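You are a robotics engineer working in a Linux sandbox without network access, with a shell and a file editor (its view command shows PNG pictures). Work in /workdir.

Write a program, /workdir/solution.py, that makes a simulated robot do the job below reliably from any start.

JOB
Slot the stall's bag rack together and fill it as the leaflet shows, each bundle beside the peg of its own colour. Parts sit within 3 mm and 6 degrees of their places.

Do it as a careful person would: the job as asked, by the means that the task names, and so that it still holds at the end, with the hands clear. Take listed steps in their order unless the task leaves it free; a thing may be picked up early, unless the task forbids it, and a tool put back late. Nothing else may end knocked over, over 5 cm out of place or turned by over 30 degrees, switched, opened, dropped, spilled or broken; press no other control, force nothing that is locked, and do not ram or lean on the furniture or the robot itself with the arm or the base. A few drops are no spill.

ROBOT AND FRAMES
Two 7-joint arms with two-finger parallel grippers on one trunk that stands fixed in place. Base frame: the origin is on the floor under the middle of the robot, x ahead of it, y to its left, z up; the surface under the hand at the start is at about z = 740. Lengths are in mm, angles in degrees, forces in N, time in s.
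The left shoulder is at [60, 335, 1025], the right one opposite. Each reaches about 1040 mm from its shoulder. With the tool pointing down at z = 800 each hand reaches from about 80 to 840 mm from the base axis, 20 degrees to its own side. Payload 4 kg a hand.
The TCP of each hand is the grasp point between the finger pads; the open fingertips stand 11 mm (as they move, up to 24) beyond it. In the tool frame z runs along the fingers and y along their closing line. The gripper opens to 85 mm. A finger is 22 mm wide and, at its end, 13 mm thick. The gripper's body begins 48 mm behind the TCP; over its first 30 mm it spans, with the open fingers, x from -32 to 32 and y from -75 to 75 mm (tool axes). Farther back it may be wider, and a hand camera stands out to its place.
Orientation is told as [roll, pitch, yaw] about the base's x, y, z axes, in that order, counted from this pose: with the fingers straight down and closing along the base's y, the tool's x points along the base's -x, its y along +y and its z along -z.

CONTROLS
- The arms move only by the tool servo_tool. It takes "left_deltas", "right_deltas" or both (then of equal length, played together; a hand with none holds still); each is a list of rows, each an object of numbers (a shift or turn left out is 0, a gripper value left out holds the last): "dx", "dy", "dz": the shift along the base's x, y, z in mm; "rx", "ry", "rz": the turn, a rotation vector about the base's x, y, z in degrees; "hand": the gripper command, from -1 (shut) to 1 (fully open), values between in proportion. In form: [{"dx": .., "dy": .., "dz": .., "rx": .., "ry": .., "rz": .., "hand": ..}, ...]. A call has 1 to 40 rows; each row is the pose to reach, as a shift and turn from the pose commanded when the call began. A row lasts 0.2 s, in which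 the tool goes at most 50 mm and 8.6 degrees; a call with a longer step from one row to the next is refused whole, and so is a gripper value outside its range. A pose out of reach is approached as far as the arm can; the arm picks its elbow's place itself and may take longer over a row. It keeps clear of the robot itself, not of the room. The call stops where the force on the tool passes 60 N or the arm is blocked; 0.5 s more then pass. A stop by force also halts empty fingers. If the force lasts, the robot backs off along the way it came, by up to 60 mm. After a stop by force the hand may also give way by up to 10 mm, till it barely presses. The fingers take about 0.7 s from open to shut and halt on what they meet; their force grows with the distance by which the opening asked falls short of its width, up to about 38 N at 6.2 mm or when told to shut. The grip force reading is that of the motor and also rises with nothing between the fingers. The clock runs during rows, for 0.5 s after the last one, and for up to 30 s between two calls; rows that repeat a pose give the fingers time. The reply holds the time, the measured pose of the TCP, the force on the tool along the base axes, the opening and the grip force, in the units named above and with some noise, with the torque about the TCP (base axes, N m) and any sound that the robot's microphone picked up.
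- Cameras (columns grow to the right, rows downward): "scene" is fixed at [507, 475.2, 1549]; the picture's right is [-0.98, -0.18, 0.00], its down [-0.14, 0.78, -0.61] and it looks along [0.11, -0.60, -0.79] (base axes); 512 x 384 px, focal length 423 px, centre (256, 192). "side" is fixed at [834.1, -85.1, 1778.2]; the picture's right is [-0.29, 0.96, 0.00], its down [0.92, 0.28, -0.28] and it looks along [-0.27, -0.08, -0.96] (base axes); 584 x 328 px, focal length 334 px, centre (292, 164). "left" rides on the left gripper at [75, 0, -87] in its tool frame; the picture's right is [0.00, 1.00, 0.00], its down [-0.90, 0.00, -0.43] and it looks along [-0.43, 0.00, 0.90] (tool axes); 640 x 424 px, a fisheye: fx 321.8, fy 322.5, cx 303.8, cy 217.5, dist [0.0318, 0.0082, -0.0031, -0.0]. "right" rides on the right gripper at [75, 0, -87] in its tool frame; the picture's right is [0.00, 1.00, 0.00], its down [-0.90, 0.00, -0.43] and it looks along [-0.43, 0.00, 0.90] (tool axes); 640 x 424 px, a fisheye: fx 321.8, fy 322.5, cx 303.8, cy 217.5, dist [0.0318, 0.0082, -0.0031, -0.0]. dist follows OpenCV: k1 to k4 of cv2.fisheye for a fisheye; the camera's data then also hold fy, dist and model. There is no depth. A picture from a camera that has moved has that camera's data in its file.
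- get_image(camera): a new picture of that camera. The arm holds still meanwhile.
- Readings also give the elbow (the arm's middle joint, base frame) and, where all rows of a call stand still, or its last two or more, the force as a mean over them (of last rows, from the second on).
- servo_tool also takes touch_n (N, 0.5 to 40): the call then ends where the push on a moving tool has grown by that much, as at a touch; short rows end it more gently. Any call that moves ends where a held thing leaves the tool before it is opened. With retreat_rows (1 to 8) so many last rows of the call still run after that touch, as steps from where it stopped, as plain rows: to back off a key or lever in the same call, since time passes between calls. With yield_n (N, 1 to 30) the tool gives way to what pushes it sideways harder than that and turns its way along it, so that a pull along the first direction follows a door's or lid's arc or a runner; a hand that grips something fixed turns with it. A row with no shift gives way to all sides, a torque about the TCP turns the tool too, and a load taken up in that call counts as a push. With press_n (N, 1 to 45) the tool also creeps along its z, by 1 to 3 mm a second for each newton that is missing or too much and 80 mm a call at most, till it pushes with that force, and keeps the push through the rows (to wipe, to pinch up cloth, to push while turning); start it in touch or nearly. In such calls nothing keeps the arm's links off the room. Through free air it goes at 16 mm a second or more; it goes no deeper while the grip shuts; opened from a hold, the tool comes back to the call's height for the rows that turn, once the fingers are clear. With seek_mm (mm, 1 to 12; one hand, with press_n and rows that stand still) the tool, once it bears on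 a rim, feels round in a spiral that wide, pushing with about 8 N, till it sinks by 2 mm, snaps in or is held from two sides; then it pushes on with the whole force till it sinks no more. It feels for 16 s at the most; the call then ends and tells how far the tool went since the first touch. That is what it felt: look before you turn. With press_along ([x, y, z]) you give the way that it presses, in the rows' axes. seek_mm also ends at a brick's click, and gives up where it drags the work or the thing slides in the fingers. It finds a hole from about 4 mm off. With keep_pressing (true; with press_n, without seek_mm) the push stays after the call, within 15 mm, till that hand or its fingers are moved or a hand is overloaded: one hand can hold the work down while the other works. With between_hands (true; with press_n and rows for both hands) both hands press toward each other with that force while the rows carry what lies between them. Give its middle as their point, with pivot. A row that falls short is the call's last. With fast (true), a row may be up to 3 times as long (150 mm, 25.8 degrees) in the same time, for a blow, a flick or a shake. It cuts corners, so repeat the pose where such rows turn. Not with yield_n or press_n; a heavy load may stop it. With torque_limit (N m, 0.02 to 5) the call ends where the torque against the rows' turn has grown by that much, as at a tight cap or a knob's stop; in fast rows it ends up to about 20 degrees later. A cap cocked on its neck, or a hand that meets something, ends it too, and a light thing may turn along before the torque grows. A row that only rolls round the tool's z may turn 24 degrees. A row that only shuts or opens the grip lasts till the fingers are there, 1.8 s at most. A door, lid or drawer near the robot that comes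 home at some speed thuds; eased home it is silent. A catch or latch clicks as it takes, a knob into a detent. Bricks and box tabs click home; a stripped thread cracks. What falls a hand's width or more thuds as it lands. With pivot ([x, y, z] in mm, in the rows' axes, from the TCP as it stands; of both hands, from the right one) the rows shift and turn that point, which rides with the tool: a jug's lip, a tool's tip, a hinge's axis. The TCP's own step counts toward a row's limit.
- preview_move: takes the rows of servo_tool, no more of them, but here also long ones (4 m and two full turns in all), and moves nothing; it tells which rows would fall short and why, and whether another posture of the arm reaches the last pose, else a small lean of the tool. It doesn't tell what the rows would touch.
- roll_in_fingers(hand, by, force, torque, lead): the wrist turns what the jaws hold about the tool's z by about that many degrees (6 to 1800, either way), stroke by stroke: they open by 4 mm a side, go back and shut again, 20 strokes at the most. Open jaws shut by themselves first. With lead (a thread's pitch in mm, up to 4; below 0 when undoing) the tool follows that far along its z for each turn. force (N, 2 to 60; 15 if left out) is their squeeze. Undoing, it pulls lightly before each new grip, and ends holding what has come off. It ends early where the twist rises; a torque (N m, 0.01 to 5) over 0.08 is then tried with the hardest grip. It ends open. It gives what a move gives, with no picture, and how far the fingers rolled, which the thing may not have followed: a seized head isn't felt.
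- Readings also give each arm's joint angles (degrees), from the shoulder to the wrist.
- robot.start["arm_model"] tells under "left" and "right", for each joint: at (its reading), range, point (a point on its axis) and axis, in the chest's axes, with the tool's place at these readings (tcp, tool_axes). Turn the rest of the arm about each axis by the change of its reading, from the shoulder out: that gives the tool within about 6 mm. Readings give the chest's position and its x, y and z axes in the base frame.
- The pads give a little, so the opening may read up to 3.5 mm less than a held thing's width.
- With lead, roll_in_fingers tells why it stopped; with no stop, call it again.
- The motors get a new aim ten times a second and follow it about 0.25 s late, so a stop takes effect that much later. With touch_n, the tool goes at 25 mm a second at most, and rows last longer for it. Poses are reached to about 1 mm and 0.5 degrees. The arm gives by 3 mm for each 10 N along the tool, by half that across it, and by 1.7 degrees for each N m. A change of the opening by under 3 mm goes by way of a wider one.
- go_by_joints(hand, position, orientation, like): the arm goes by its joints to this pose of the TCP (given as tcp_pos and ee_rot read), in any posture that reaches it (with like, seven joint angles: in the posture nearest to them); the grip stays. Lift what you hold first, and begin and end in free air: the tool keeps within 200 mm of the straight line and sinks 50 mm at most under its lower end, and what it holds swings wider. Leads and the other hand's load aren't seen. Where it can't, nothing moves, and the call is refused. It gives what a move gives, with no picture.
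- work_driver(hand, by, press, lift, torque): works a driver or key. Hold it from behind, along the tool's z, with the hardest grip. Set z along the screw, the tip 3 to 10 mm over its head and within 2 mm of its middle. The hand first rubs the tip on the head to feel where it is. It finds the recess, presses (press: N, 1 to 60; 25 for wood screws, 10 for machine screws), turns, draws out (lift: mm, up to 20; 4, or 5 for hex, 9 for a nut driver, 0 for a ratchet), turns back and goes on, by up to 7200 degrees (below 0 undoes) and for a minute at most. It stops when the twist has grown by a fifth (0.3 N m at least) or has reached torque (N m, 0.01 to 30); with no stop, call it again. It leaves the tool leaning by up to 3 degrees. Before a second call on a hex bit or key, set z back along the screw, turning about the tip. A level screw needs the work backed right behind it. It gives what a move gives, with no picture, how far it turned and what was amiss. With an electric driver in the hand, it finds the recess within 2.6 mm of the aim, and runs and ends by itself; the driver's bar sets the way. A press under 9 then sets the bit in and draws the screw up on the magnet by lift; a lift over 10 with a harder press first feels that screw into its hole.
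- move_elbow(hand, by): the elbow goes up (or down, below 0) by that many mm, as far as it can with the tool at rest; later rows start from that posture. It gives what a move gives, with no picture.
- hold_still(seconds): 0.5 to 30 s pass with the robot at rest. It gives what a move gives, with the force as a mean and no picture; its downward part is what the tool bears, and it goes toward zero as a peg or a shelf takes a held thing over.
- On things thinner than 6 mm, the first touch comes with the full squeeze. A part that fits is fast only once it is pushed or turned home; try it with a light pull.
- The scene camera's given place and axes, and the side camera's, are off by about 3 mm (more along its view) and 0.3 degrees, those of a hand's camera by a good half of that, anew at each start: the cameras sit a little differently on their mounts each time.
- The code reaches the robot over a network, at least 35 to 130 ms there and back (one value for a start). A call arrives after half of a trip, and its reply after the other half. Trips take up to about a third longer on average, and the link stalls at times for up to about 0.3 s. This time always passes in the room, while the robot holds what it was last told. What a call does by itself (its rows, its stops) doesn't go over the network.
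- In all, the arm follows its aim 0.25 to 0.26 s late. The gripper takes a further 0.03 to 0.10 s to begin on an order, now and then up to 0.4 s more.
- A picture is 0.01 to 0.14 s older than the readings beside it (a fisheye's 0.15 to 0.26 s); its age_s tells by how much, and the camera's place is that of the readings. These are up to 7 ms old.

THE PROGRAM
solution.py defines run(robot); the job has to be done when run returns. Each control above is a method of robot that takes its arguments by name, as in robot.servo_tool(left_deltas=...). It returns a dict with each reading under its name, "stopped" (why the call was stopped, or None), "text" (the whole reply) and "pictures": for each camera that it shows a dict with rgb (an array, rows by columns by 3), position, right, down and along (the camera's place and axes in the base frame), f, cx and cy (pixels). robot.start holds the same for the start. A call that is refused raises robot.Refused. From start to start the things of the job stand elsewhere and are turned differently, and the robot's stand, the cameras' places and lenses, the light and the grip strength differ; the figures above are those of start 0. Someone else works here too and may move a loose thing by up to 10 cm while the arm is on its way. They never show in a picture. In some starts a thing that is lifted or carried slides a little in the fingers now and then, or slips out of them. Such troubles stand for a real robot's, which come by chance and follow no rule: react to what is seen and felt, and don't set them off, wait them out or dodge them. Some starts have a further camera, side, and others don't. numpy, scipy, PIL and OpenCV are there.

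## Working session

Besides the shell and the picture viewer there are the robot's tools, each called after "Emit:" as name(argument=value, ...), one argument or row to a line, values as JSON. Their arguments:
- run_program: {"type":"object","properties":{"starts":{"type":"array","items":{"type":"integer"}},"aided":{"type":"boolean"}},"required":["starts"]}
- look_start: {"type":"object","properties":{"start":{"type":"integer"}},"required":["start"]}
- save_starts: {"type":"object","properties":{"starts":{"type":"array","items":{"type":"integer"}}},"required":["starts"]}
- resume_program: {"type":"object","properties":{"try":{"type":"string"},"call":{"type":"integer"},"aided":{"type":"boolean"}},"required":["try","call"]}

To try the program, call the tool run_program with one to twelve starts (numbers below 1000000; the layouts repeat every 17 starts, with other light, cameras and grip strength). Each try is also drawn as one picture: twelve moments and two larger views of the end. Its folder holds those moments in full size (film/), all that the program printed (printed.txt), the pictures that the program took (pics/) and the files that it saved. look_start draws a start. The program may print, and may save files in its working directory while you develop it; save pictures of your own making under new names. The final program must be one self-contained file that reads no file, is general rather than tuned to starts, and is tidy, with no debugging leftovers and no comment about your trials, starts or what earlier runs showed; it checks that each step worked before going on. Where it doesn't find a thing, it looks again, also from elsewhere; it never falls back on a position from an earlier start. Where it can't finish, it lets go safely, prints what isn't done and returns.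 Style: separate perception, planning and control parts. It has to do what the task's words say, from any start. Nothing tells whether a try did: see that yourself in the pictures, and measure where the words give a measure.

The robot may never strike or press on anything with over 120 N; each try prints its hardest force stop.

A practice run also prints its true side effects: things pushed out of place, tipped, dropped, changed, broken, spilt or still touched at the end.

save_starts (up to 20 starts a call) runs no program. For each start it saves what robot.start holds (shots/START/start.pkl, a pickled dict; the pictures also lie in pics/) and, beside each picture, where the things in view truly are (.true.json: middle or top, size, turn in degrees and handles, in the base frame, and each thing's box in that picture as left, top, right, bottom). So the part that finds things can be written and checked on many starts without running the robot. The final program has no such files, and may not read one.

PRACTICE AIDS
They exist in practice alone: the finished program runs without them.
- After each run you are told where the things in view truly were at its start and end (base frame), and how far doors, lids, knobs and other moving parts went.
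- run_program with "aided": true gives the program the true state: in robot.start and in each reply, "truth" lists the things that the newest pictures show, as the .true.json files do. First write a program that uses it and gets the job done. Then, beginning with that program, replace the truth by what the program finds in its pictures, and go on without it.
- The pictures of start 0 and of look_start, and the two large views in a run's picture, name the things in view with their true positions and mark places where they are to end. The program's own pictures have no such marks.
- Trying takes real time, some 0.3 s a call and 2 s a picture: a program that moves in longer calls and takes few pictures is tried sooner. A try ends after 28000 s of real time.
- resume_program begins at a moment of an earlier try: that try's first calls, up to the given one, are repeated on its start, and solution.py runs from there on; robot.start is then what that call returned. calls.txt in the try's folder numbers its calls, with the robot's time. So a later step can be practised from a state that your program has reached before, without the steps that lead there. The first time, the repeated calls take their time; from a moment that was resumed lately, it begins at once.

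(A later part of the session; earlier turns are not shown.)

```bash
cd /workdir/dev; cat d.sh; grep -n "peg\|Setback\|width\|sounded\|shoved\|pressing" ../runs/018_start60/dbg.txt | grep -v "in hand\|verify" | tail -50 | cut -c1-210
```

```text
#!/bin/bash
# d.sh run from to  : compact debug lines
sed -e 's/array(//g; s/\])/]/g; s/  */ /g; s/\[ /[/g; s/ \]/]/g; s/\. /.0 /g; s/ ,/,/g; s/-0\.0/0/g; s/\b0\.0/0/g; s/the commanded pose.*//' /workdir/runs/$1*/dbg.txt | awk -F'[][]' -v a=${2:-0} -v b=${3:-99999} '$2>=a && $2<=b' | cut -c1-${W:-170}
213:[371]    width 18.8
231:[393] MOVE purple peg right pick  ('rack', [122.0, -24.0, 10.0], 0.0) pad [0. 0. 5.] [-0.2  0.  -1. ] 5 t 890.7
232:[395]    confirm purple peg (1.0, 20, array([-1.4, -0.6,  0. ,  0. , -0. , -0. ]))
233:[398]    confirm purple peg (1.0, 23, array([ 0.2, -0.2, -0. , -0. , -0. ,  0. ]))
234:[401]    width 18.9
249:[420] MOVE green peg right pick  ('rack', [122.0, 24.0, 10.0], 0.0) pad [0. 0. 5.] [-0.2  0.  -1. ] 5 t 941.6
250:[422]    confirm green peg (1.0, 18, array([-0.8,  0.4,  0. , -0. , -0. , -0. ]))
251:[425]    confirm green peg (1.0, 23, array([ 0.5, -0.5, -0. ,  0. ,  0. ,  0. ]))
252:[428]    width 18.6
270:[449] MOVE orange peg right pick  None pad [-3.  2. -1.] [ 1. -0.  0.] 111 t 991.3
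271:[451]    confirm orange peg (0.85, 46, array([ 0.1,  0.9,  0.4, -4.6, -0. , -0. ]))
273:[454]    sounded [ 0.1 -0.9  4.   0.2 -0.2 -0.1] 2.0
274:[456]    width 24.8
276:[462] Setback: the orange peg had to be laid down
285:[486] MOVE orange peg right pick  None pad [-3. -0.  0.] [ 1.  0. -0.] 113 t 1071.9
286:[488]    confirm orange peg (0.63, 54, array([ 0.1,  0.8, -1. , -0.5, -0.1, -0. ]))
287:[491]    sounded [-0.3  0.   2.7  0.2 -0.1 -0.1] 0.8
288:[493]    width 18.7
290:[499] Setback: the orange peg had to be laid down
299:[523] MOVE orange peg right pick  None pad [-8. -0.  2.] [ 1.   0.  -0.3] 115 t 1166.3
300:[525]    confirm orange peg (0.82, 49, array([ 0.1,  1. , -0. , -1.6, -0.3, -0. ]))
301:[528]    sounded [ 0.4 -0.2  4.  -0.1  0.2  0.1] 0.8
302:[530]    width 18.9
304:[536] Setback: the orange peg had to be laid down
313:[560] MOVE orange peg right pick  None pad [-8. -0.  2.] [ 1.   0.  -0.3] 119 t 1273.9
314:[562]    confirm orange peg (0.73, 49, array([ 0.1, -0.5,  0.7, -0. , -0.2, -0. ]))
315:[565]    sounded [-0.4  0.9  4.4  0.1  0.1 -0.2] 0.8
316:[567]    width 18.7
318:[573] Setback: the orange peg had to be laid down
327:[597] MOVE orange peg right pick  None pad [-8.  4. -5.] [ 1.  -0.2 -0.1] 121 t 1380.8
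328:[599]    confirm orange peg (0.78, 49, array([ 0.1,  0.2,  1.6, -2.6, -0.2, -0. ]))
329:[602]    sounded [ 0.4  0.   5.9 -0.2  0.   0.2] 2.5
330:[604]    width 35.4
332:[610] Setback: the orange peg had to be laid down
341:[634] MOVE orange peg right pick  None pad [-8.  0. -2.] [ 1.  -0.1  0.2] 120 t 1487.7
342:[636]    confirm orange peg (0.8, 50, array([ 0.1,  0.7,  0.2, -4.1, -0. , -0. ]))
343:[639]    sounded [ 0.2 -0.9  4.5  0.   0.1  0.1] 1.5
344:[641]    width 24.4
346:[647] Setback: the orange peg had to be laid down
355:[671] MOVE orange peg right pick  None pad [-8. -2. -0.] [1.  0.3 0. ] 124 t 1595.8
356:[673]    confirm orange peg (0.79, 52, array([ 0.1,  0.1, -0.3, -3.2, -0.1, -0. ]))
358:[676]    sounded [-0.8 -1.   3.2 -0.   0.2  0.1] 0.8
359:[678]    width 18.8
361:[684] Setback: the orange peg had to be laid down
370:[708] MOVE orange peg right pick  None pad [-8.  0. -2.] [ 1.  -0.   0.3] 123 t 1686.0
371:[710]    confirm orange peg (0.84, 50, array([ 0.2, -0.3,  0. ,  0.2,  0.3, -0. ]))
372:[713]    sounded [-1.   0.6  4.2 -0.   0.   0.1] 0.8
373:[715]    width 18.8
375:[721] Setback: the orange peg had to be laid down
376:[723] Not done; not in the rack: orange peg, post, post, sign, red bundle, green bundle, purple bundle, orange bundle.
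```

```bash
cd /workdir; cat src/55_plan.py
```

```text
def route(arm, start, goal, body, obstacles, other_arm, spin):
    """A way up, across and down that keeps the body (boxes in the tool frame) clear, as three legs."""
    ends = np.array([start, goal])
    clear_ends, apart = body.gaps(ends, obstacles), min(40.0, arm.gaps(ends[:1], body, other_arm)[0] - 5)
    reach, strain = length(body.corners()[:, :2]).max(), min(0.0, arm.margin(start, strict=False) - 1)
    best, best_slack = None, -4.0
    for height in np.arange(min(start[2, 3], goal[2, 3]), 1140, 15.0):
        a, b = (shift(z=max(height - end[2, 3], 0)) @ end for end in ends)
        across = arm.between(a, b, np.linspace(0, 1, 41), spin)
        legs = [arm.pulled_in(leg) for leg in (line(start, a, 8), across, line(b, goal, 8))]
        path = np.concatenate(legs)
        needed = np.full(len(path), 24.0)
        for end, clear in zip(ends, clear_ends):
            strayed = length(place_of(path - end)[:, :2]) + reach * length(path[:, :3, 0] - end[:3, 0])
            needed = np.minimum(needed, clear - 1 + 0.4 * strayed)
        slack = (body.gaps(path, obstacles) - needed).min()
        if (slack > best_slack and arm.margin(path[8:-8], strict=False).min() > strain
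                and arm.gaps(path, body, other_arm).min() > apart):
            best, best_slack = legs, slack
            if slack >= 0:
                break
    return best


def eyes_round(target, away, slopes):
    """Points on rings above a target, at some angles from the vertical."""
    return np.array([apply(level(*target, azimuth) @ turn(Y, slope), away * Z)
                     for slope in slopes for azimuth in range(0, 360, 20)])


def poses_seeing(eye, target):
    """Tool poses that put the hand's camera at an eye point, with the target in view and clear of the fingers."""
    toward = swing(-Z, target - eye)
    turns = (Rotation.from_rotvec(np.repeat([[0.0], [0.35], [0.7], [1.0]], 18, 0) * toward, degrees=True)
             * Rotation.from_rotvec(np.tile(np.arange(0, 360, 20), 4)[:, None] * Z, degrees=True))
    poses = np.tile(np.eye(4), (len(turns), 1, 1))
    poses[:, :3, :3] = turns.as_matrix() @ DOWN[:3, :3]
    poses[:, :3, 3] = eye - poses[:, :3, :3] @ place_of(CAMERA_MOUNT)
    return poses[in_view(poses, target)]


def in_view(tools, target):
    cameras = tools @ CAMERA_MOUNT
    right, down, along = np.einsum('ni,nij->jn', target - place_of(cameras), cameras[:, :3, :3])
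    return (abs(right) < 0.5 * along) & (down > -0.42 * along) & (down < 0.03 * along)


def insight(shape, pose, eye, blockers, freedoms):
    """How firmly the edges that an eye sees pin down some of a thing's six freedoms (an information matrix)."""
    lines = shape.edges(apply(inv(pose), eye))
    lines = lines[~blockers.hide(eye, apply(pose, lines[:, :3]))]
    sight = lines[:, :3] - apply(inv(pose), eye)
    normals = np.cross(unit(sight), lines[:, 3:]) * (300 / length(sight))[:, None]
    rows = np.c_[normals, np.cross(lines[:, :3], normals) / shape.size.max() * 2][:, freedoms]
    return rows.T @ rows


# ======================================================================================================
# Planning: grasps and moves
# ======================================================================================================

def pinch(x, z, tilt=0.0, yaw=0.0, skew=0.0):
    """The tool's axes at a point of a part; with no turns it comes from above and closes along the part's y."""
    return shift(x, 0, z) @ turn(Z, yaw) @ turn(X, skew) @ turn(Y, tilt) @ DOWN


def usual(grasp):
    """Whether a grasp is from above, square and near the middle, as it takes to press a part home."""
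    x, _, z = apply(grasp, PAD_DEPTH * Z)
    return grasp[2, 2] < -0.55 and abs(grasp[2, 1]) < 0.07 and abs(x) < 50 and z > 0


class Grasps:
    """Ways to hold a kind of part at one width, as tool poses in its frame, and the turns that leave it the same.

    Each choice is a pinch, how far the fingertips go beyond it, and a cost.
    """

    def __init__(self, width, openings, play, choices, turns=(0, 180), rescue=False):
        self.width, self.openings, self.play, self.rescue = width, openings, play, rescue
        self.poses = np.array([pose @ shift(z=bite - finger_reach(width)) for pose, bite, _ in choices])
        self.costs = np.array([cost for _, _, cost in choices], float)
        self.symmetries = np.array([turn(Z, degrees) for degrees in turns])

    def only(self, pose, width):
        """The one grasp by which a part is held."""
        held = copy.copy(self)
        held.poses, held.costs, held.width = pose[None], np.zeros(1), width
        return held


def plate_grasps(shape, offsets):
    """Grasps on the top edge, best near the first offset, where the camera also sees the plate's end."""
    thickness, top = shape.size[1], shape.size[2] / 2
    return Grasps(thickness, (22.0, 30.0), 10.0,
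                  [(pinch(x, top - depth, tilt), 12, 0.04 * abs(x - offsets[0]) + abs(tilt - 2) / 12 + (24 - depth) / 3)
                   for x in offsets for depth in (24, 14, 12, 9, 6) for tilt in (0, -10, 10, -20, 20, -30, 30, -40, 40, 50)])


GRASPS = {
    SIDE: plate_grasps(SIDE, (-24, 0, 24)),
    WALL: plate_grasps(WALL, (-22, 0, 22)),
    SIGN: plate_grasps(SIGN, (-20, 0, 20, 40)),
    POST: Grasps(16.0, (28.0, 36.0), 10.0,
                 [(pinch(0, z, tilt, yaw), 12, 0.07 * abs(tilt) + (z - 44) / 3)
                  for z in (44, 54) for yaw in (0, 90) for tilt in range(-40, 51, 10)]),
    BUNDLE: Grasps(34.0, (41.0, 46.0, 54.0, 68.0), 6.0,
                   [(pinch(x, 57.5 - depth, tilt), 6, 0.06 * abs(x) + 0.08 * abs(tilt) + 0.75 * (28 - depth))
                    for x in (0, -20, 20, -40, 40) for tilt in (0, -12, 12, -24, 24, 36) for depth in (16, 22, 28)]),
    PEG: Grasps(19.0, (26.0, 32.0), 7.0,
                [(pinch(side * x, z, side * tilt), bite, cost) for side in (1, -1) for x, z, tilt, bite, cost in (
                    (0, 4, 0, 10, 0), (0, 4, 6, 10, 0), (0, 4, 10, 9, 0.2), (0, 3, 15, 8, 0.5), (4.5, 4, 0, 10, 0.7),
                    (4.5, 4, 5, 10, 0.7), (5.5, 5, -2.5, 9, 1.5), (0, 1, 30, 4, 2), (0, -0.4, 45, 1, 3),
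                    (0, 2.4, 60, 3.5, 3), (0, 3, 75, 5.5, 2), (0, 0, 90, 8, 1), (0, 5, 90, 8, 2), (0, -5, 90, 8, 2),
                    (0, -3, 105, 5.5, 2), (0, -2.4, 120, 3.5, 3), (0, 0.4, 135, 1, 3))], range(0, 360, 15))}


def all_round(width, openings, choices):
    """Grasps on a box, repeated on its opposite sides."""
    flips = [np.eye(4), *(turn(axis, 180) for axis in (X, Y, Z))]
    choices = [(flip @ pose, bite, cost) for flip in flips for pose, bite, cost in choices]
    return Grasps(width, openings, 10.0, choices, (0,), rescue=True)


def edge_grasps(shape, openings, depths, skews=(0,)):
    """Grasps across a flat thing's thickness, anywhere round its edge."""
    end, _, top = shape.size / 2
    spots = [(x, top, 0) for x in np.linspace(14 - end, end - 14, 9)] + [(end, z, 90) for z in (14 - top, 0, top - 14)]
    return all_round(shape.size[1], openings, [
        (shift(x, 0, z) @ turn(Y, side) @ pinch(0, 10 - depth, tilt, skew=skew), 10,
         0.03 * abs(x) + 0.05 * abs(tilt) + 0.3 * abs(skew) + 0.4 * (depths[0] - depth))
        for x, z, side in spots for depth in depths for tilt in (0, -25, 25, -50, 50) for skew in skews
        if not skew or (abs(x) < 40 and abs(tilt) < 30)])


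def face_grasps(shape):
    """Grasps across a plate's height, for one that lies on its face; the shallow ones keep the fingers off the table."""
    _, thickness, height = shape.size
    return all_round(height, (height + 9, 84.0), [
        (turn(X, 90) @ pinch(x, thickness / 2, tilt, skew=skew),
         thickness + beyond - 11 * np.sin(np.radians(abs(tilt))) + height / 2 * np.sin(np.radians(abs(skew))),
         4 + 0.03 * abs(x) + 0.25 * abs(tilt) + 0.4 * abs(skew) - 0.5 * beyond)
        for x in (-88, -76, -38, -20, 20, 38, 76, 88) for beyond in (-1, 7)
        for tilt, skew in ((0, 0), (-12, 0), (12, 0), (-24, 0), (24, 0), (0, -12), (0, 12))])


def post_grasps():
    """Grasps anywhere along a post; the shallow ones keep the fingers off the table that it lies on."""
    tilts = (0, 25, 45, 68, 90)
    bites = [(tilt, 0, 12) for tilt in tilts] + [(90, roll, 3) for roll in (-25, -12, 12, 25)]
    bites += [(tilt, 0, (7 - 11 * np.cos(np.radians(tilt))) / np.sin(np.radians(tilt))) for tilt in tilts[2:]]
    return all_round(16.0, (26.0, 36.0), [
        (pinch(0, z, side * tilt, yaw + roll), bite, 0.02 * abs(z - 30) + 0.3 * (12 - bite) + 0.2 * abs(roll))
        for tilt, roll, bite in bites for side in (1, -1) for z in (66, 58, 44, 30, 10) for yaw in (0, 90)])


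def snatches(peg, rack):
    """Grasps from above on a peg at a pose, with the fingers turned any way; as they shut they turn it to suit them."""
    axis, choices = peg[:3, 2], {}
    stances = [(0, 0, aside) for aside in np.arange(-9, 10, 1.5)] + [
        (*lean, aside) for lean in ((-15, 0), (15, 0), (-30, 0), (30, 0), (0, -15), (0, 15)) for aside in (0, -5, 5)]
    for yaw, (tilt, skew, aside), bite in itertools.product(yaw_of(rack) + np.arange(0, 360, 15), stances, (7, 2)):
        tool = shift(*place_of(peg)) @ turn(Z, yaw) @ pinch(aside, 0, tilt, skew=skew)
        along = tool[:3, 1] @ axis
        across = np.sqrt(max(1 - along ** 2, 0))
        ends = np.outer((1, -1), (PEG.HALF * abs(along) + PEG.RADIUS * across, PEG.STEM_RADIUS * across)) + (0, PEG.TIP * along)
        cost = np.ptp(ends) / 5 + (abs(tilt) + 2 * abs(skew)) / 15 + abs(aside) / 3 + (7 - bite) / 2
        choices.setdefault(4 * round(np.ptp(ends) / 4) + 8.0, []).append(
            (inv(peg) @ tool @ shift(y=(ends.max() + ends.min()) / 2), bite, cost))
    return [Grasps(2 * PEG.STEM_RADIUS, (opening,), 10.0, some, (0,), rescue=True) for opening, some in choices.items()]


def nudges(shape, pose, way, others, drag):
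    """Clear poses of the shut fingers just behind a part that is to go some way, or just above it to drag it."""
    body, hand = shape.boxes.at(pose), gripper_boxes(0, APPROACH)
    tips, toward = gripper_boxes(0).near(20 * Z, 5), -Z if drag else way
    leans = np.array([turn(lean) @ turn(Z, yaw) @ DOWN @ shift(z=-finger_reach(0)) for yaw in range(0, 360, 90)
                      for lean in (0 * X, -15 * X, 15 * X, -30 * X, 30 * X, -20 * Y, 15 * Y)])
    offsets = ((0, 6), (0, -6, 6), (2, 5)) if drag else ((-20, -14, -4), (0, -7, 7, -14, 14), (-8, -4, -1, 2, 5))
    spots = []
    for aim in apply(pose, np.outer((0, -0.38, 0.38), shape.size * (shape.size == shape.size.max()))):
        if shape is not PEG and length(np.cross(aim - place_of(pose), toward)) > 45 or not spots:
            touch = aim - 300 * toward * (1 - body.entries(aim - 300 * toward, aim[None])[0])
            spots += [level(*touch, np.degrees(np.arctan2(way[1], way[0]))) @ shift(*by) for by in itertools.product(*offsets)]
    starts = (np.array(spots)[:, None] @ leans).reshape(-1, 4, 4)
    starts = starts[tips.gaps(shift(*(7 if drag else RUN_UP) * toward) @ starts, body, 0.0) < -min(shape.size.min() / 2, 3.5)]
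    for boxes in (tips, hand):
        starts = starts[boxes.gaps(starts, body + others, 2.0) > 1]
    return starts[::len(starts) // 120 + 1]


# Grasps for parts that have fallen, or that the usual ones do not reach.
RESCUES = {shape: [edge_grasps(shape, (16.0, 24.0), (22, 13)), face_grasps(shape)] for shape in (SIDE, WALL, SIGN)}
RESCUES |= {BUNDLE: [edge_grasps(BUNDLE, (41.0, 46.0, 54.0, 68.0), (28, 18), (0, -12, 12, -21, 21))],
            POST: [post_grasps()]}

# Poses in mid-air, above the rack, among which one is sought where both hands can hold a part.
MEETINGS = (np.array([level(x, 0, TABLE + z, yaw) @ turn(X, lean) for x in (440, 520, 600) for z in (260, 320)
                      for yaw in (0, -25, 25, -50, 50) for lean in (0, -25, 25)])[:, None]
            @ np.array([turn(Y, roll) for roll in range(0, 360, 15)])).reshape(-1, 4, 4)
APPROACH, MEETING_APPROACH, RUN_UP = 70.0, 130.0, 14.0


def clearance_cost(gaps):
    return np.where(gaps > 0, 10 / np.maximum(gaps, 1.5) - 1 + 12 * np.maximum(1.5 - gaps, 0), np.inf)


@dataclass
class Option:
    """One end of a move: the part's pose as gripped (in the frame of its place), the opening and any drop."""
    local: np.ndarray
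    opening: float
    drop: float


@dataclass
class Move:
    """A part's way to its next place; with no pick it is held already, with no target it is only taken up."""
    part: Part
    arm: Arm
    grasp: np.ndarray
    width: float
    cost: float
    pick: Option = None
    target: Place = None
    put: Option = None
    offer: np.ndarray = None          # the other hand's pose, if the part is taken from it
    slide: np.ndarray = None          # the fingers' way, if the part is not gripped but slid along
    drag: bool = False                # they then press on its top, and do not push from behind


def cheapest(moves):
    return min((move for move in moves if np.isfinite(move.cost)), key=lambda move: move.cost, default=None)


def cost_of(chain):
    return sum(move.cost + 12 for move in chain) if chain else np.inf


class Planner:
    """Chooses hands, grasps and stops on the way for the scene as it is known."""
    MOST_TRIES = 12

    def __init__(self, scene, arms):
        self.scene, self.arms = scene, arms
        self.failures = {(part, arm): [] for part in scene.parts for arm in arms}

    def failed(self, move):
        self.failures[move.part, move.arm].append(move)

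    def tries(self, part):
        return sum(len(self.failures[part, arm]) for arm in self.arms)

    def wear(self, part, arm, poses):
        """A cost for grasps near those that have failed, so that the next try is made another way."""
        changes = [poses - move.grasp for move in self.failures[part, arm]]
        return sum(4 * np.exp(-(length(place_of(change)) / 25) ** 2 - (length(change[:, :3, 2]) / 0.4) ** 2)
                   for change in changes)

    def variants(self, part, place, picking):
        """The part's poses in the grip at a place, with their costs and drops.

        The closing fingers can tip a plate within its slot, and a bundle can be let go a little above its seat, where
        the fingers have no room to go down with it.
        """
        shape, local = part.shape, place.local
        if picking and place.frame == 'stand':
            pivot = shift(z=7 - shape.size[2] / 2)
            foot = level(*place_of(local @ pivot), yaw_of(local))
            return [(foot @ turn(X, lean) @ inv(pivot), abs(lean), 0.0) for lean in (0, -2.5, 2.5, -4.5, 4.5)]
        drops = np.arange(9.0, 40.0, 3.0) if shape is BUNDLE and place.depth and not picking else []
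        return [(local, 0.0, 0.0)] + [(local, 1 + 0.5 * drop, drop) for drop in drops]

    def options(self, part, place, arm, picking, ignored=(), grasps=None):
        """For each of some grasps, the cost of its best use at a place (or infinity), and that use."""
        grasps, frame = grasps or GRASPS[part.shape], self.scene.frames[place.frame]
< truncated lines 279-390 >
...           return None
        others, hand, found = scene.obstacles([part]).near(place_of(pose), 450), gripper_boxes(0, APPROACH), []
        for (cost, slide), drag in itertools.product(self.slides(part), (False, True)):
            if found and cost + 14 * drag > cheapest(found).cost:
                continue
            starts, run = nudges(part.shape, pose, unit(slide), others, drag), slide + RUN_UP * unit(slide) * (not drag)
            paths = np.array([shift(*share * run) for share in np.linspace(0, 1, int(length(run) / 12) + 2)])[:, None] @ starts
            gaps = hand.gaps(paths.reshape(-1, 4, 4), others, 10.0).reshape(paths.shape[:2]).min(0)
            aside = length(np.cross(apply(starts, [finger_reach(0) * Z])[:, 0] - place_of(pose), unit(slide)))
            for arm in self.arms if len(starts) else ():
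                costs = (cost + 14 * drag + aside / 8 + clearance_cost(gaps) / 2 + angle(starts[:, :3, 2], -Z) / 15
                         + 2 * self.wear(part, arm, inv(pose) @ starts))
                costs[arm.margin(paths).min(0) < 1] = np.inf
                if np.isfinite(costs.min()):
                    found.append(Move(part, arm, inv(pose) @ starts[costs.argmin()], 0.0, costs.min(), slide=run, drag=drag))
        return [cheapest(found)] if found else None

    def onward(self, part, arm, grasp, width, regrip=False, stops=None):
        """Where a held part can go: to its seat, to a stop, or to either of them by way of the other hand."""
        held = GRASPS[part.shape].only(grasp, width)
        seats = [[seat] for seat in self.seats(part)] if part in self.scene.due() else []
        stops = (stops or self.stops_for(part))[::-1]
        to_seat, to_stop = (self.set_down, seats), (self.set_down, stops)
        by_hand = (self.hand_over, seats + stops)
        if regrip or not (part.shape is PEG or usual(grasp)):
            ways = [to_stop, by_hand, to_seat] if regrip or part.shape is BUNDLE else [by_hand, to_stop, to_seat]
        else:
            ways = [to_seat, to_stop, by_hand] if part.shape is BUNDLE else [to_seat, (self.hand_over, seats), to_stop, by_hand]
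        return next((move for way, choices in ways for places in choices if (move := way(part, arm, held, places))), None)

    def set_down(self, part, arm, held, places):
        """The best move of a held part to one of some places, but for those where that has failed twice."""
        failed = [move.target for move in self.failures[part, arm] if move.target and not move.pick]
        found = [(*self.options(part, place, arm, False, grasps=held), place) for place in places
                 if sum(distance(place.local, target.local) < 1 for target in failed) < 2]
        return cheapest(Move(part, arm, held.poses[0], held.width, costs[0], None, place, puts[0])
                        for costs, puts, place in found)

    def hand_over(self, part, giver, held, places):
        """The other arm's move that takes a held part over in mid-air and brings it to one of some places."""
        taker, grasps = self.arms[giver is self.arms[0]], GRASPS[part.shape]
        if part.shape is PEG or not places:
            return None
        opening = grasps.openings[-1]
        giving = (gripper_boxes(held.width) + gripper_boxes(held.width + held.play, APPROACH)).at(held.poses[0])
        tools = (grasps.symmetries[:, None] @ grasps.poses).reshape(-1, 4, 4)
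        gaps = np.minimum(gripper_boxes(opening, MEETING_APPROACH).gaps(tools, giving, 30.0),
                          gripper_boxes(opening).gaps(tools @ shift(z=-MEETING_APPROACH), giving, 80.0) - 40)
        found = [self.options(part, place, taker, False) for place in places]
        put_costs = np.array([costs for costs, _ in found])
        costs = clearance_cost((gaps - 5) / 2.5)
        costs += np.tile(put_costs.min(0) + grasps.costs + self.wear(part, taker, grasps.poses), 2)
        for index in np.argsort(costs)[:8]:
            if np.isfinite(costs[index]) and (pose := self.meeting(giver, held.poses[0], taker, tools[index])) is not None:
                turned, g = divmod(index, len(grasps.poses))
                best = put_costs[:, g].argmin()
                return Move(part, taker, grasps.poses[g], grasps.width, costs[index] + 25,
                            Option(pose @ grasps.symmetries[turned], opening, 0.0), places[best], found[best][1][g],
                            pose @ held.poses[0])
        return None

    def meeting(self, giver, giving, taker, taking):
        """A pose for a part in mid-air at which both arms reach their grasps on it; None if there is none."""
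        across = apply(giving, -giver.hand * Z) - apply(taking, -taker.hand * Z)
        poses = MEETINGS @ turn(swing(giver.sign * across, Y)) @ shift(*-place_of(giving + taking) / 2)
        merits = np.min([arm.margin(poses @ grasp @ shift(z=-back)) for arm, grasp in ((giver, giving), (taker, taking))
                         for back in (0, MEETING_APPROACH)], 0)
        merits = np.where(merits > 12, np.minimum(merits, 70), -np.inf)
        merits -= 40 * np.maximum((poses @ giving)[:, 2, 2], (poses @ taking)[:, 2, 2])
        body = gripper_boxes(85, APPROACH).at(giving) + gripper_boxes(85, MEETING_APPROACH).at(taking)
        best = np.argsort(-merits)[:200]
        best = best[np.isfinite(merits[best]) & (body.gaps(poses[best], self.scene.obstacles(), 60.0) > 45)]
        return poses[best[0]] if len(best) and length(across) > 230 else None

    def free_places(self, part, yaws):
        """For each arm and yaw, the two nearest places on the bare table that have room round them."""
        scene = self.scene
        points, room = scene.table
        here = place_of(scene.pose(part.place) if part.place else scene.frames['rack'])
        obstacles = scene.boxes([part])
        if part.shape is BUNDLE:
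            busy = [PEG.boxes.at(scene.pose(peg.place)) for peg in scene.all(PEG) if peg.place]
            busy += [scene.FIXTURES[name].boxes.at(scene.frames[name]) for name in ('rack', 'stand')]
            obstacles += sum(busy, Boxes()).grown(65)
        rest = shift(z=PEG.RADIUS) @ turn(Y, 90) if part.shape is PEG else shift(z=part.shape.size[2] / 2)
        spots = points[(room > 30) & (points[:, :2] % 10 == 0).all(1)]
        spots = spots[np.argsort(length(spots - here))]
        found = []
        for yaw, arm in itertools.product(yaws, self.arms):
            poses = np.tile(level(0, 0, 0, yaw) @ rest, (len(spots), 1, 1))
            poses[:, :3, 3] += spots
            above = np.tile(turn(Z, 180) @ DOWN, (len(spots), 1, 1))
            above[:, :3, 3] = spots + 140 * Z
            poses = poses[arm.margin(above) > 0]
            poses = poses[scene.room_at(apply(poses, part.shape.boxes.corners())).min(1) > 12]
            poses = poses[part.shape.boxes.gaps(poses, obstacles, 80.0) > (70 if part.shape is PEG else 28)]
            for _ in range(2):
                found += [Place('table', pose) for pose in poses[:1]]
                poses = poses[(length(place_of(poses)[:, None] - place_of(poses[:1])) > 70).all(1)]
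        return found

    def last_resort(self, arm, load, width):
        """A tool pose, fingers down, that lays a load on the roomiest bit of table within reach."""
        points, room = self.scene.table
        room = np.minimum(room, self.scene.boxes().distances(points).min(1))
        poses = np.tile(turn(Z, 180) @ DOWN, (len(points), 1, 1))
        corners = apply(poses[0], (load + gripper_boxes(width)).corners())
        poses[:, :3, 3] = points - [*apply(poses[0], place_of(load.poses[0]))[:2], corners[:, 2].min()]
        return poses[np.argmax(np.minimum(room, 170) + np.minimum(arm.margin(shift(z=100) @ poses) - 20, 0) * 10)]

    def stops_for(self, part):
        """Where a part can be set down to be gripped anew, as lists in the order in which it would pass them."""
        scene = self.scene
        bare = not any(other.seat or scene.on_rack(other) for other in scene.parts if other is not part)
        if part.shape is PEG:
            on_base = [Place('rack', level(0, y, PEG.RADIUS, yaw) @ turn(Y, 90))
                       for yaw in range(0, 360, 90) for y in (-50, 30)]
            in_sockets = [Place('rack', shift(x, POST_Y, PEG.HALF), SOCKET_DEPTH) for x in (-POST_X, POST_X)]
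            in_bar = [Place('bar', shift(x, 0, PEG.HALF), SOCKET_DEPTH, True) for x in BAR_HOLES]
            return [on_base if bare else self.free_places(part, range(0, 360, 90)), scene.vacant(in_sockets),
                    scene.vacant(in_bar)]
        if part.shape is BUNDLE:
            on_base = [Place('rack', level(0, y, BUNDLE.size[2] / 2)) for y in (-50, 0)]
            return [on_base if bare else [], self.free_places(part, (0, 90))]
        if part.shape is POST:
            return [scene.vacant([Place('bar', post_in_bar(np.eye(4), x), SOCKET_DEPTH) for x in BAR_POSTS])]
        height = STAND_FLOOR + part.shape.size[2] / 2
        slots = STAND_SLOTS if part.shape is SIGN else STAND_SLOTS[1:-1]      # one of the end slots is narrower
        return [scene.vacant([Place('stand', shift(0, y, height), STAND.size[2] - STAND_FLOOR) for y in slots])]

    def chain(self, part, stops):
        """The moves that bring a part to one of the last stops, led by any that clear bundles out of its way."""
        best = self.moves(part, stops)
        if cost_of(best) < 40 * len(best or ()):
            return best
        here = place_of(self.scene.pose(part.place))
        loose = [other for other in self.scene.all(BUNDLE) if other is not part and other.place and not other.seat
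                 and BUNDLE.boxes.at(self.scene.pose(other.place)).distances(here[None]).min() < 110]
        aside = {other: self.moves(other, self.stops_for(other)) for other in loose}
        for count in (1, 2, 3):
            for blockers in itertools.combinations([other for other in loose if aside[other]], count):
                if rest := self.moves(part, stops, blockers):
                    best = min(best, [move for other in blockers for move in aside[other]] + rest, key=cost_of)
        return best

    def seats(self, part):
        """A part's open seats that nothing lies on; the farthest is to be filled first, so as not to hide the others."""
        scene = self.scene
        strays = scene.boxes([part, *scene.FIXTURES, *(other for other in scene.parts if other.seat)])
        seats = [seat for seat in scene.open_seats(part)
                 if part.shape.boxes.gaps(shift(z=seat.depth / 2)[None] @ scene.pose(seat), strays)[0] > -2]
        return sorted(seats, key=lambda seat: -round(scene.pose(seat)[0, 3] / 30))

    def to_seat(self, part):
        seats = self.seats(part)
        return self.chain(part, [*self.stops_for(part), seats[:1]]) if seats else None

    def to_stop(self, part):
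        return self.chain(part, self.stops_for(part))

    def next_move(self):
        """What to do next, by the leaflet's order; None if there is no way on.

        Fallen things are first taken up and stray ones taken off the rack, and lying pegs are stood in the bar while
        the bare base still leaves room to turn them.
        """
        scene = self.scene
        loose = [part for part in scene.parts if part.place and not part.seat and self.tries(part) < self.MOST_TRIES]
        todo = [part for part in loose if part in scene.due()]
        on_rack = [part for part in loose if scene.on_rack(part)]
        strays = [part for part in loose if part.place.awry or (part in on_rack and part not in todo)]
        lying = [part for part in loose if part.shape is PEG and scene.pose(part.place)[2, 2] < 0.9
                 and self.tries(part) < 3 and not any(other.seat for other in scene.parts)]
        ready = [part for part in todo if part not in strays]
        for plan, parts in [(self.to_stop, strays), (self.to_stop, lying),
                            (self.to_seat, [part for part in ready if part in on_rack]), (self.shove, on_rack),
                            *((self.to_seat, [part]) for part in ready if part.shape is BUNDLE),
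                            (self.to_seat, ready), (self.shove, todo), (self.shove, strays)]:
            if chain := min(map(plan, parts), key=cost_of, default=None):
                return chain[0]
        return None

    def lookouts(self, hands, eyes, spot):
        """Poses that see a spot from one of some eye points, best first, for hands given with their arms and poses."""
        obstacles = self.scene.obstacles() + Boxes.spanning((0, 1500, -1500, 1500, TABLE, TABLE + 150))
        target, found = np.r_[spot[:2], TABLE + 50], []
        for (hand, arm, present), eye in itertools.product(hands, eyes):
            poses = poses_seeing(eye, target)
            poses = poses[arm.margin(poses) > 15]
            poses = poses[gripper_boxes(85).gaps(poses, obstacles, 40.0) > 30]
            if len(poses):
                effort = (length(place_of(poses - present)) / 1500 + length((poses - present)[:, :3, 0]) / 8
                          + np.maximum(60 - arm.margin(poses), 0) / 200 - arm.sign * spot[1] / 500
                          + length(eye - eyes.mean(0)) / 300)
                found.append((effort.min(), hand, poses[effort.argmin()]))
        return [(hand, pose) for _, hand, pose in sorted(found, key=lambda entry: entry[0])]

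    def watchposts(self, arm, present, part, pose, tool, working):
        """Poses from which an idle hand's camera adds most to the working hand's own view of a part, best first."""
        blockers = self.scene.boxes([part]) + working
        target = place_of(pose) - 0.3 * part.shape.size[2] * Z
        freedoms = sliding_freedoms(inv(tool) @ pose)
        own = insight(part.shape, pose, place_of(tool @ CAMERA_MOUNT), blockers, freedoms) + 0.05 * np.eye(freedoms.sum())
        obstacles = self.scene.obstacles() + Boxes.spanning((0, 1500, -1500, 1500, TABLE, TABLE + 110))
        swept = sum((working.at(shift(z=z)) for z in (-110, -55, 15)), Boxes())
        body, found = gripper_boxes(85), []
        choices = [poses_seeing(eye, target) for eye in eyes_round(target, 320, (30, 45, 58))]
        for poses in [present[None][in_view(present[None], target)], *choices]:
            poses = poses[arm.margin(poses) > 20]
            poses = poses[body.gaps(poses, obstacles, 40.0) > 30]
            poses = poses[arm.gaps(poses, body, swept) > 50]
            if len(poses):
                seen = insight(part.shape, pose, place_of(poses[0] @ CAMERA_MOUNT), blockers, freedoms)
                effort = (length(place_of(poses - present)) / 1500 + length((poses - present)[:, :3, 0]) / 8
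                          + np.maximum(60 - arm.margin(poses), 0) / 200)
                merit = np.log(np.linalg.eigvalsh(own + seen)[0]) - effort.min() + 0.3 * (effort.min() < 0.02)
                found.append((merit, poses[effort.argmin()]))
        return [pose for _, pose in sorted(found, key=lambda entry: -entry[0])]
```

```bash
cd /workdir; sed -n 277,392p src/55_plan.py; cd dev; W=200 ./d.sh 018_start60 290 500
```

```text
        """For each of some grasps, the cost of its best use at a place (or infinity), and that use."""
        grasps, frame = grasps or GRASPS[part.shape], self.scene.frames[place.frame]
        rescue = grasps.rescue
        variants = [(pose @ turned, cost, drop) for turned in grasps.symmetries
                    for pose, cost, drop in ([(place.local, 0.0, 0.0)] if rescue else self.variants(part, place, picking))]
        tools = np.array([shift(z=drop) @ frame @ local for local, _, drop in variants])[:, None] @ grasps.poses
        margins = np.minimum(arm.margin(tools), arm.margin(shift(z=place.depth + 12) @ tools))
        if rescue:
            margins = np.minimum(margins, arm.margin(tools @ shift(z=-APPROACH)))
        margins[arm.margin(arm.pulled_in(shift(z=place.depth + 60) @ tools), strict=False) < 0] = 0
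        costs = (np.array([cost for _, cost, _ in variants])[:, None] + 0.08 * np.maximum(45 - margins, 0)
                 + 0.03 * np.maximum(angle(tools[..., :3, 2], -Z) - 45, 0) + 0.01 * np.maximum(-arm.sign * tools[..., 1, 3], 0))
        flattest = 0.1 if rescue else -0.94 if place.snug and not picking else -0.3
        costs[(margins < 1) | (tools[..., 2, 2] > flattest)] = np.inf
        others = self.scene.obstacles([part, *ignored]).near(place_of(self.scene.pose(place)), 420)
        live = np.isfinite(costs)
        costs[live] += clearance_cost(gripper_boxes(grasps.width).gaps(tools[live], others, 10.0))
        live = np.isfinite(costs)
        itself = part.shape.boxes.at(self.scene.pose(place)) if picking and part.shape is not PEG else Boxes()
        widths = np.array(grasps.openings if picking else [grasps.width + grasps.play])
        gaps = np.array([np.minimum(gripper_boxes(width, APPROACH * rescue).gaps(tools[live], others + itself, 10.0),
                                    (width - grasps.width) / 2 if picking else 10.0) for width in widths])
        openings = np.zeros(costs.shape)
        openings[live] = widths[gaps.argmax(0)]
        costs[live] += clearance_cost(gaps.max(0))
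        best = costs.argmin(0)
        return costs.min(0), [Option(variants[v][0], openings[v, g], variants[v][2]) for g, v in enumerate(best)]

    def moves(self, part, stops, ignored=()):
        """The cheapest chain of moves that takes a part to one of the last stops, by way of the earlier ones.

        The stops are given as lists of places; the search takes in one more list at a time, from the last.
        """
        grasps, known = GRASPS[part.shape], {}

        def at(place, arm, picking):
            if (place, arm, picking) not in known:
                known[place, arm, picking] = self.options(part, place, arm, picking, ignored)
            return known[place, arm, picking]

        def hop(source, target):
            found = []
            for arm in self.arms:
                pick_costs, picks = at(source, arm, True)
                if np.isfinite(pick_costs).any():
                    put_costs, puts = at(target, arm, False)
                    costs = pick_costs + put_costs + grasps.costs + self.wear(part, arm, grasps.poses)
                    g = costs.argmin()
                    found.append(Move(part, arm, grasps.poses[g], grasps.width, costs[g], picks[g], target, puts[g]))
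            return cheapest(found)

        def best_chain(source, onward):
            return min(([move, *rest] for target, rest in onward if (move := hop(source, target))),
                       key=cost_of, default=None)

        if part.place.awry or not any(np.isfinite(at(part.place, arm, True)[0]).any() for arm in self.arms):
            return self.rescue(part, ignored)
        onward = [(place, []) for place in stops[-1]]
        for places in stops[-2::-1]:
            if (chain := best_chain(part.place, onward)) and cost_of(chain) < 45:
                return chain
            onward += [(place, chain) for place in places if (chain := best_chain(place, onward))]
        return best_chain(part.place, onward) or self.rescue(part, ignored)

    def rescues(self, part):
        scene = self.scene
        return snatches(scene.pose(part.place), scene.frames['rack']) if part.shape is PEG else RESCUES[part.shape]

    def rescue(self, part, ignored):
        """A chain that takes a part up by any grasp from which there is a way on; a peg is then just laid down."""
        found, peg = [], part.shape is PEG
        for grasps, arm in itertools.product(self.rescues(part), self.arms):
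            costs, picks = self.options(part, part.place, arm, True, ignored, grasps)
            costs += grasps.costs + self.wear(part, arm, grasps.poses)
            costs += [100 if peg else 0 if usual(pose) else 6 for pose in grasps.poses]
            found += [Move(part, arm, grasps.poses[g], grasps.width, costs[g], picks[g])
                      for g in np.flatnonzero(np.isfinite(costs))]
        if peg:
            return [cheapest(found)] if found else None
        stops, best = self.stops_for(part) if found else [], None
        for move in sorted(found, key=lambda move: move.cost)[:60]:
            if best and best[1].cost < 45 and move.cost > best[0].cost + 3:
                break
            if onward := self.onward(part, move.arm, move.grasp, move.width, stops=stops):
                onward.cost += 50 * (part.shape is not BUNDLE and part in self.scene.due() and onward.target.frame != 'rack')
                best = min(best, [move, onward], key=cost_of)
        return best

    def slides(self, part):
        """The free ways along which a part could be slid, each with the more cost the less it opens the part up."""
        scene, pose = self.scene, self.scene.pose(part.place)
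        body, others = part.shape.boxes.at(pose), scene.obstacles([part]).near(place_of(pose), 450)
        tools = [(gripper_boxes(grasps.openings[0]), (pose @ grasps.poses)[(pose @ grasps.poses)[:, 2, 2] < -0.5])
                 for grasps in self.rescues(part)]
        stride = sum(len(poses) for _, poses in tools) // 150 + 1
        lengthwise = yaw_of(pose @ turn(Y, 90 * (part.shape in (PEG, POST))))
        runs = np.arange(0.0, 50 + 0.8 * part.shape.size.max(), 5.0)
        found = []
        for heading in range(0, 360, 15):
            moves = np.array([shift(*apply(turn(Z, lengthwise + heading), run * X)) for run in runs])
            gaps = body.gaps(moves, others, 2.0)
            free = (gaps > min(gaps[0], 0) - 3) & (scene.room_at(place_of(moves @ pose)) > 25)
            ways = []
            for move in moves[np.minimum.accumulate(free) & (runs > 15)][::-3]:
                count = sum(np.sum(hand.gaps(move @ poses[::stride], others, 3.0) > 2) for hand, poses in tools if len(poses))
                ways.append((40 / (count + 1) + length(place_of(move)) / 25 + 3 * (heading % 180 > 0), place_of(move)))
            found += sorted(ways, key=lambda way: way[0])[:2]
        return sorted(found, key=lambda way: way[0])

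    def shove(self, part):
        """A chain of one move, in which the shut fingers slide a fallen part out of a corner."""
        scene, pose = self.scene, self.scene.pose(part.place)
        if not (part.place.awry or part.shape is PEG and (part.place.frame == 'table' or pose[2, 2] < 0.9)):
            return None
        others, hand, found = scene.obstacles([part]).near(place_of(pose), 450), gripper_boxes(0, APPROACH), []
        for (cost, slide), drag in itertools.product(self.slides(part), (False, True)):
[290] servo right [0.8 -1.3 -16.7 0 0 -0.1] [0.7 -0.7 0.2] stopped in row 5 (right hand): the force on the tool changed by as much as was asked; the 
[294] register [(0.9, 315, [-0.6, -1.5, 1.3, 0.]), (0.85, 147, [0.4, -0.6, -0.2, 0.1])]
[294] verify wall 0.95 110 [0.6 0.4 1.0 0.9 -0.9 0.]
[294] MOVE orange peg right pick ('rack', [122.0, -72.0, 10.0], 0) pad [0 0 5.] [-0.2 0 -1.] 4 t 675.0
[296] confirm orange peg (1.0, 30, [-0.4, -1.2, 0.1, 0, 0, -0.])
[299] confirm orange peg (1.0, 35, [0.8, 0.4, 0, 0, 0, 0.])
[302] width 18.6
[305] DROPPED orange peg row 13
[305] LOST orange peg width 0 at [482.0 -168.0 885.]
[305] Setback: the orange peg slipped out
[328] confirm red peg (0.82, 230, [0.3, -0.3, 0.1, 0, 0, 0.])
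[328] confirm green peg (0.83, 163, [0, -0.2, -0.2, 0, 0, 0.])
[328] confirm purple peg (0.89, 143, [-0.2, -0.5, 0, 0, 0, 0.])
[328] confirm post (0.69, 312, [-0.1, 0, 0.1, 0.1, -0.1, -0.5])
[328] confirm post (0.73, 298, [0.4, 0.7, 0.3, 0.2, -0.4, -0.9])
[328] confirm sign (0.67, 425, [-0.3, 0.2, -0.1, 1.3, 0, 0.2])
[328] confirm red bundle (0.74, 671, [0.1, 0.5, 0, -0.4, -0.1, -0.1])
[328] confirm green bundle (0.84, 635, [-0.3, 1.1, -0.2, -0.3, 0, -0.2])
[328] confirm purple bundle (0.77, 584, [0.4, 0.5, 0.4, 0, 0, -0.1])
[328] confirm orange bundle (0.72, 692, [-0.1, 0.6, 0.5, 0, 0, -0.1])
[328] missing [] ['table', 'rack', 'leaflet', 'bar', 'stand']
[328] FORCED SHOVE orange peg drag True
[328] MOVE orange peg right None pad [-21.0 -8.0 -2.] [1.0 0 -0.] 28 t 745.0
[330] confirm orange peg (0.8, 50, [0.2, 0.5, 0.5, 0.2, -0.1, -0.])
[333] servo right [0.8 0.3 -4.4 0 -0.1 -0.1] [0.3 0.5 0.6] stopped in row 6 (right hand): the force on the tool changed by as much as was asked; the 
[333] sounded [-0.8 0.2 1.1 -0.1 -0.2 -0.3] 1.0
[335] servo right [1.1 2.4 -4.6 0.1 0.1 0.2] [-1.0 -0.6 7.4] 
[335] pressing [-1.0 -0.6 7.4]
[336] shoved [-18.0 4.0 -4.] [-20.0 4.0 0.] True [-0.8 0.5 2.9]
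[338] Setback: the orange peg had to be slid along
[363] confirm red peg (0.89, 160, [-1.1, 0.1, -0.4, 0, 0, 0.])
[363] confirm green peg (0.87, 165, [-0.8, -0.2, -0.5, 0, 0, 0.])
[363] confirm purple peg (0.95, 176, [-0.6, 0.1, -0.3, 0, 0, 0.])
[363] confirm post (0.75, 335, [-0.3, 0.5, 0.4, 0.2, 0.3, 0.1])
[363] confirm post (0.72, 363, [-0.2, -0.2, 0.5, 0, 0.1, 0.5])
[363] confirm sign (0.67, 376, [0, -0.4, 0, -0.2, 0, -0.2])
[363] confirm red bundle (0.85, 728, [0.1, -0.4, -0.4, 0.3, 0.3, 0.1])
[363] confirm green bundle (0.9, 592, [0, -0.3, -0.6, 0.2, 0.2, -0.1])
[363] confirm purple bundle (0.84, 667, [-0.1, -0.1, -0.9, 0, 0.1, -0.])
[363] confirm orange bundle (0.83, 762, [0.2, -0.1, -1.1, 0.2, 0.1, -0.])
[363] missing [] ['table', 'rack', 'leaflet', 'bar', 'stand']
[363] MOVE red peg right pick ('rack', [122.0, 72.0, 10.0], 0) pad [0 0 5.] [0.2 0 -1.] 5 t 829.2
[365] confirm red peg (1.0, 24, [-0.3, -1.6, 0, 0, 0, 0.])
[368] confirm red peg (0.96, 26, [-0.3, 0.7, -0.1, 0, 0, 0.])
[371] width 18.8
[378] register [(0.91, 307, [1.4, -1.9, 0.1, 0.]), (0.88, 723, [0.5, 0, -0.2, -0.1])]
[378] in hand red peg 56 (0.34, [0.2, 0.6, -0.]) (0.68, [-1.2, 1.9, -2.7]) SLID
[378] change [-0.3 1.8 1.9 0 2.7 -0.]
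[381] register [(0.9, 288, [0.4, -0.1, 0, 0.]), (0.88, 723, [-1.0, 1.9, -0.2, -0.1])]
[381] in hand red peg 54 (0.72, [-0.1, 0.1, -0.]) (0.7, [-0.3, 0.3, -1.1]) 
[381] change [0.3 0 0 0 0 -0.]
[384] register [(0.91, 192, [0.1, 0.2, 0.2, 0.1]), (0.87, 719, [-1.3, 2.0, -0.2, -0.1])]
[384] in hand red peg 53 (0.74, [0.1, 0.4, -0.]) (0.77, [-0.5, 1.1, -1.4]) 
[384] change [0.1 -0.3 0.1 0 0 -0.1]
[386] servo right [-1.7 -1.8 -11.6 -0.2 -0.2 -0.5] [-0.5 0 0.9] stopped in row 10 (right hand): the force on the tool changed by as much as was asked; the
[386] short -0.3 [1.8 0.1 -0.3]
[388] register [(0.9, 122, [-0.2, 1.1, 0.1, 0.]), (0.87, 707, [-1.4, 1.9, -0.3, -0.2])]
[388] in hand red peg 19 (0.63, [0, -0.1, 0.]) (0.52, [-5.4, 4.8, 7.9]) 
[388] home True [0.1 -0.7 -0.5 0.1 -0.2 0.5]
[389] servo right [-2.6 1.1 -14.9 0 0 -0.] [0.3 -0.5 0.3] stopped in row 5 (right hand): the force on the tool changed by as much as was asked; the 
[393] register [(0.89, 205, [-0.5, -0.9, 0.5, -0.]), (0.88, 709, [-1.2, 0.8, -0.3, -0.2])]
[393] verify red peg 0.98 48 [-0.4 -1.1 -1.0 -0.2 0 0.]
[393] MOVE purple peg right pick ('rack', [122.0, -24.0, 10.0], 0) pad [0 0 5.] [-0.2 0 -1.] 5 t 890.7
[395] confirm purple peg (1.0, 20, [-1.4, -0.6, 0, 0, 0, -0.])
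[398] confirm purple peg (1.0, 23, [0.2, -0.2, 0, 0, 0, 0.])
[401] width 18.9
[408] register [(0.93, 354, [-0.8, 1.3, -1.3, -0.2]), (0.84, 516, [-0.5, 0.5, -2.3, -0.2])]
[408] in hand purple peg 57 (0.68, [-1.1, 0.1, 0.]) (0.71, [-1.9, 1.7, -1.6]) 
[408] change [-0.5 1.0 1.4 0 0 0.2]
[411] register [(0.9, 306, [0.3, -0.1, 0.2, 0.1]), (0.81, 517, [0.5, -0.8, -1.3, 0.])]
[411] in hand purple peg 35 (0.8, [-0.2, 0.4, 0.]) (0.83, [-0.9, 1.9, -0.3]) 
[411] change [-0.5 0.1 0.1 0 0 -0.1]
[413] servo right [2.7 -1.0 -9.1 -0.1 -0.1 -0.] [0.7 -0.4 0.7] stopped in row 10 (right hand): the force on the tool changed by as much as was asked; the
[413] short -2.5 [-1.0 1.1 -2.5]
[415] register [(0.86, 206, [-1.9, -1.6, -0.2, 0.2]), (0.8, 516, [0.2, -0.7, -1.5, -0.1])]
[415] in hand purple peg 10 (0.9, [-0.1, 0, -0.]) (1.0, [3.9, -6.7, 1.]) 
[415] home False [0.8 0.2 -2.3 0.1 -0.1 -0.2]
[416] servo right [2.8 0.5 -14.7 0 0 0.] [0.1 -0.3 0.2] stopped in row 4 (right hand): the force on the tool changed by as much as was asked; the 
[420] register [(0.89, 323, [1.1, -0.7, -0.2, -0.1]), (0.81, 517, [2.2, 0.9, -1.2, -0.2])]
[420] verify purple peg 1.0 21 [-0.3 0.7 -0.3 -0.3 -0.1 -0.]
[420] MOVE green peg right pick ('rack', [122.0, 24.0, 10.0], 0) pad [0 0 5.] [-0.2 0 -1.] 5 t 941.6
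[422] confirm green peg (1.0, 18, [-0.8, 0.4, 0, 0, 0, -0.])
[425] confirm green peg (1.0, 23, [0.5, -0.5, 0, 0, 0, 0.])
[428] width 18.6
[434] register [(0.92, 364, [0.1, 1.4, 1.1, -0.]), (0.81, 599, [1.2, 1.9, -0.2, -0.1])]
[434] in hand green peg 57 (0.54, [-0.6, 0, 0.]) (0.72, [-1.8, 2.3, -3.1]) SLID
[434] change [-3.0 1.3 1.0 0 3.1 0.]
[437] register [(0.93, 370, [0.5, 0.4, 0, -0.1]), (0.82, 599, [1.1, 0.5, -1.1, -0.1])]
[437] in hand green peg 59 (0.78, [0, 0.1, 0.]) (0.75, [0.2, -0.2, 0.7]) 
[437] change [-0.5 0.3 0 0 0 0.1]
[440] register [(0.9, 282, [0.6, -0.5, -0.3, 0.]), (0.84, 600, [0.5, 0.1, -0.9, -0.1])]
[440] in hand green peg 39 (0.82, [-0.1, -0.1, 0.]) (0.89, [0.4, -0.8, 2.7]) 
[440] change [-0.7 -0.5 0 0 0 -0.]
[442] servo right [3.8 0.4 -12.1 0.2 0.1 0.] [0.4 0.3 0.] stopped in row 9 (right hand): the force on the tool changed by as much as was asked; the 
[442] short 0.6 [0.5 1.0 0.6]
[444] register [(0.81, 227, [-1.1, 0.1, 0.6, 0.1]), (0.84, 599, [0, 0.6, -0.7, -0.1])]
[444] in hand green peg 21 (0.9, [0, 0.1, 0.]) (0.73, [0.9, -4.1, -0.]) 
[444] home True [0.1 0.1 0.1 -0.2 0.1 -0.]
[445] servo right [3.7 0.4 -14.4 -0.5 -0.3 -0.] [0.8 -0.3 0.2] stopped in row 4 (right hand): the force on the tool changed by as much as was asked; the 
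[449] register [(0.89, 325, [1.0, 0.2, -1.0, -0.2]), (0.85, 599, [1.1, 0.6, -1.2, -0.1])]
[449] verify green peg 1.0 28 [-0.5 0.6 -0.5 -0.1 -0.4 0.]
[449] MOVE orange peg right pick None pad [-3.0 2.0 -1.] [1.0 0 0.] 111 t 991.3
[451] confirm orange peg (0.85, 46, [0.1, 0.9, 0.4, -4.6, 0, -0.])
[454] servo right [0.1 -0.7 -0.8 0.1 -0.4 -0.1] [-1.1 0.1 0.3] stopped in row 8 (right hand): the force on the tool changed by as much as was asked; the 
[454] sounded [0.1 -0.9 4.0 0.2 -0.2 -0.1] 2.0
[456] width 24.8
[460] servo right [-1.4 0 -16.2 0.2 0.2 -0.1] [-0.4 -0.4 0.] stopped in row 7 (right hand): the force on the tool changed by as much as was asked; the 
[462] Setback: the orange peg had to be laid down
[486] confirm post (0.79, 321, [0.1, -0.2, 0.1, 0.1, 0, 0.4])
[486] confirm post (0.69, 310, [-0.3, 0, 0.1, 0, 0.1, 0.2])
[486] confirm sign (0.73, 455, [1.2, -0.2, -0.3, -0.1, 0, 0.2])
[486] confirm red bundle (0.83, 766, [0.2, 0.2, -0.3, -0.2, 0, 0.2])
[486] confirm green bundle (0.87, 704, [0.4, 0.8, -0.8, -0.1, -0.1, 0.4])
[486] confirm purple bundle (0.85, 690, [0.2, 0.2, -0.6, 0.1, -0.1, 0.1])
[486] confirm orange bundle (0.85, 707, [0.8, 0.3, -0.5, -0.1, 0, 0.])
[486] missing [] ['table', 'rack', 'leaflet', 'bar', 'stand']
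[486] MOVE orange peg right pick None pad [-3.0 0 0.] [1.0 0 -0.] 113 t 1071.9
[488] confirm orange peg (0.63, 54, [0.1, 0.8, -1.0, -0.5, -0.1, -0.])
[491] sounded [-0.3 0 2.7 0.2 -0.1 -0.1] 0.8
[493] width 18.7
[497] servo right [-0.5 -0.8 -16.7 -0.1 -0.1 0.3] [0.4 -0.6 0.6] stopped in row 7 (right hand): the force on the tool changed by as much as was asked; the 
[499] Setback: the orange peg had to be laid down
```

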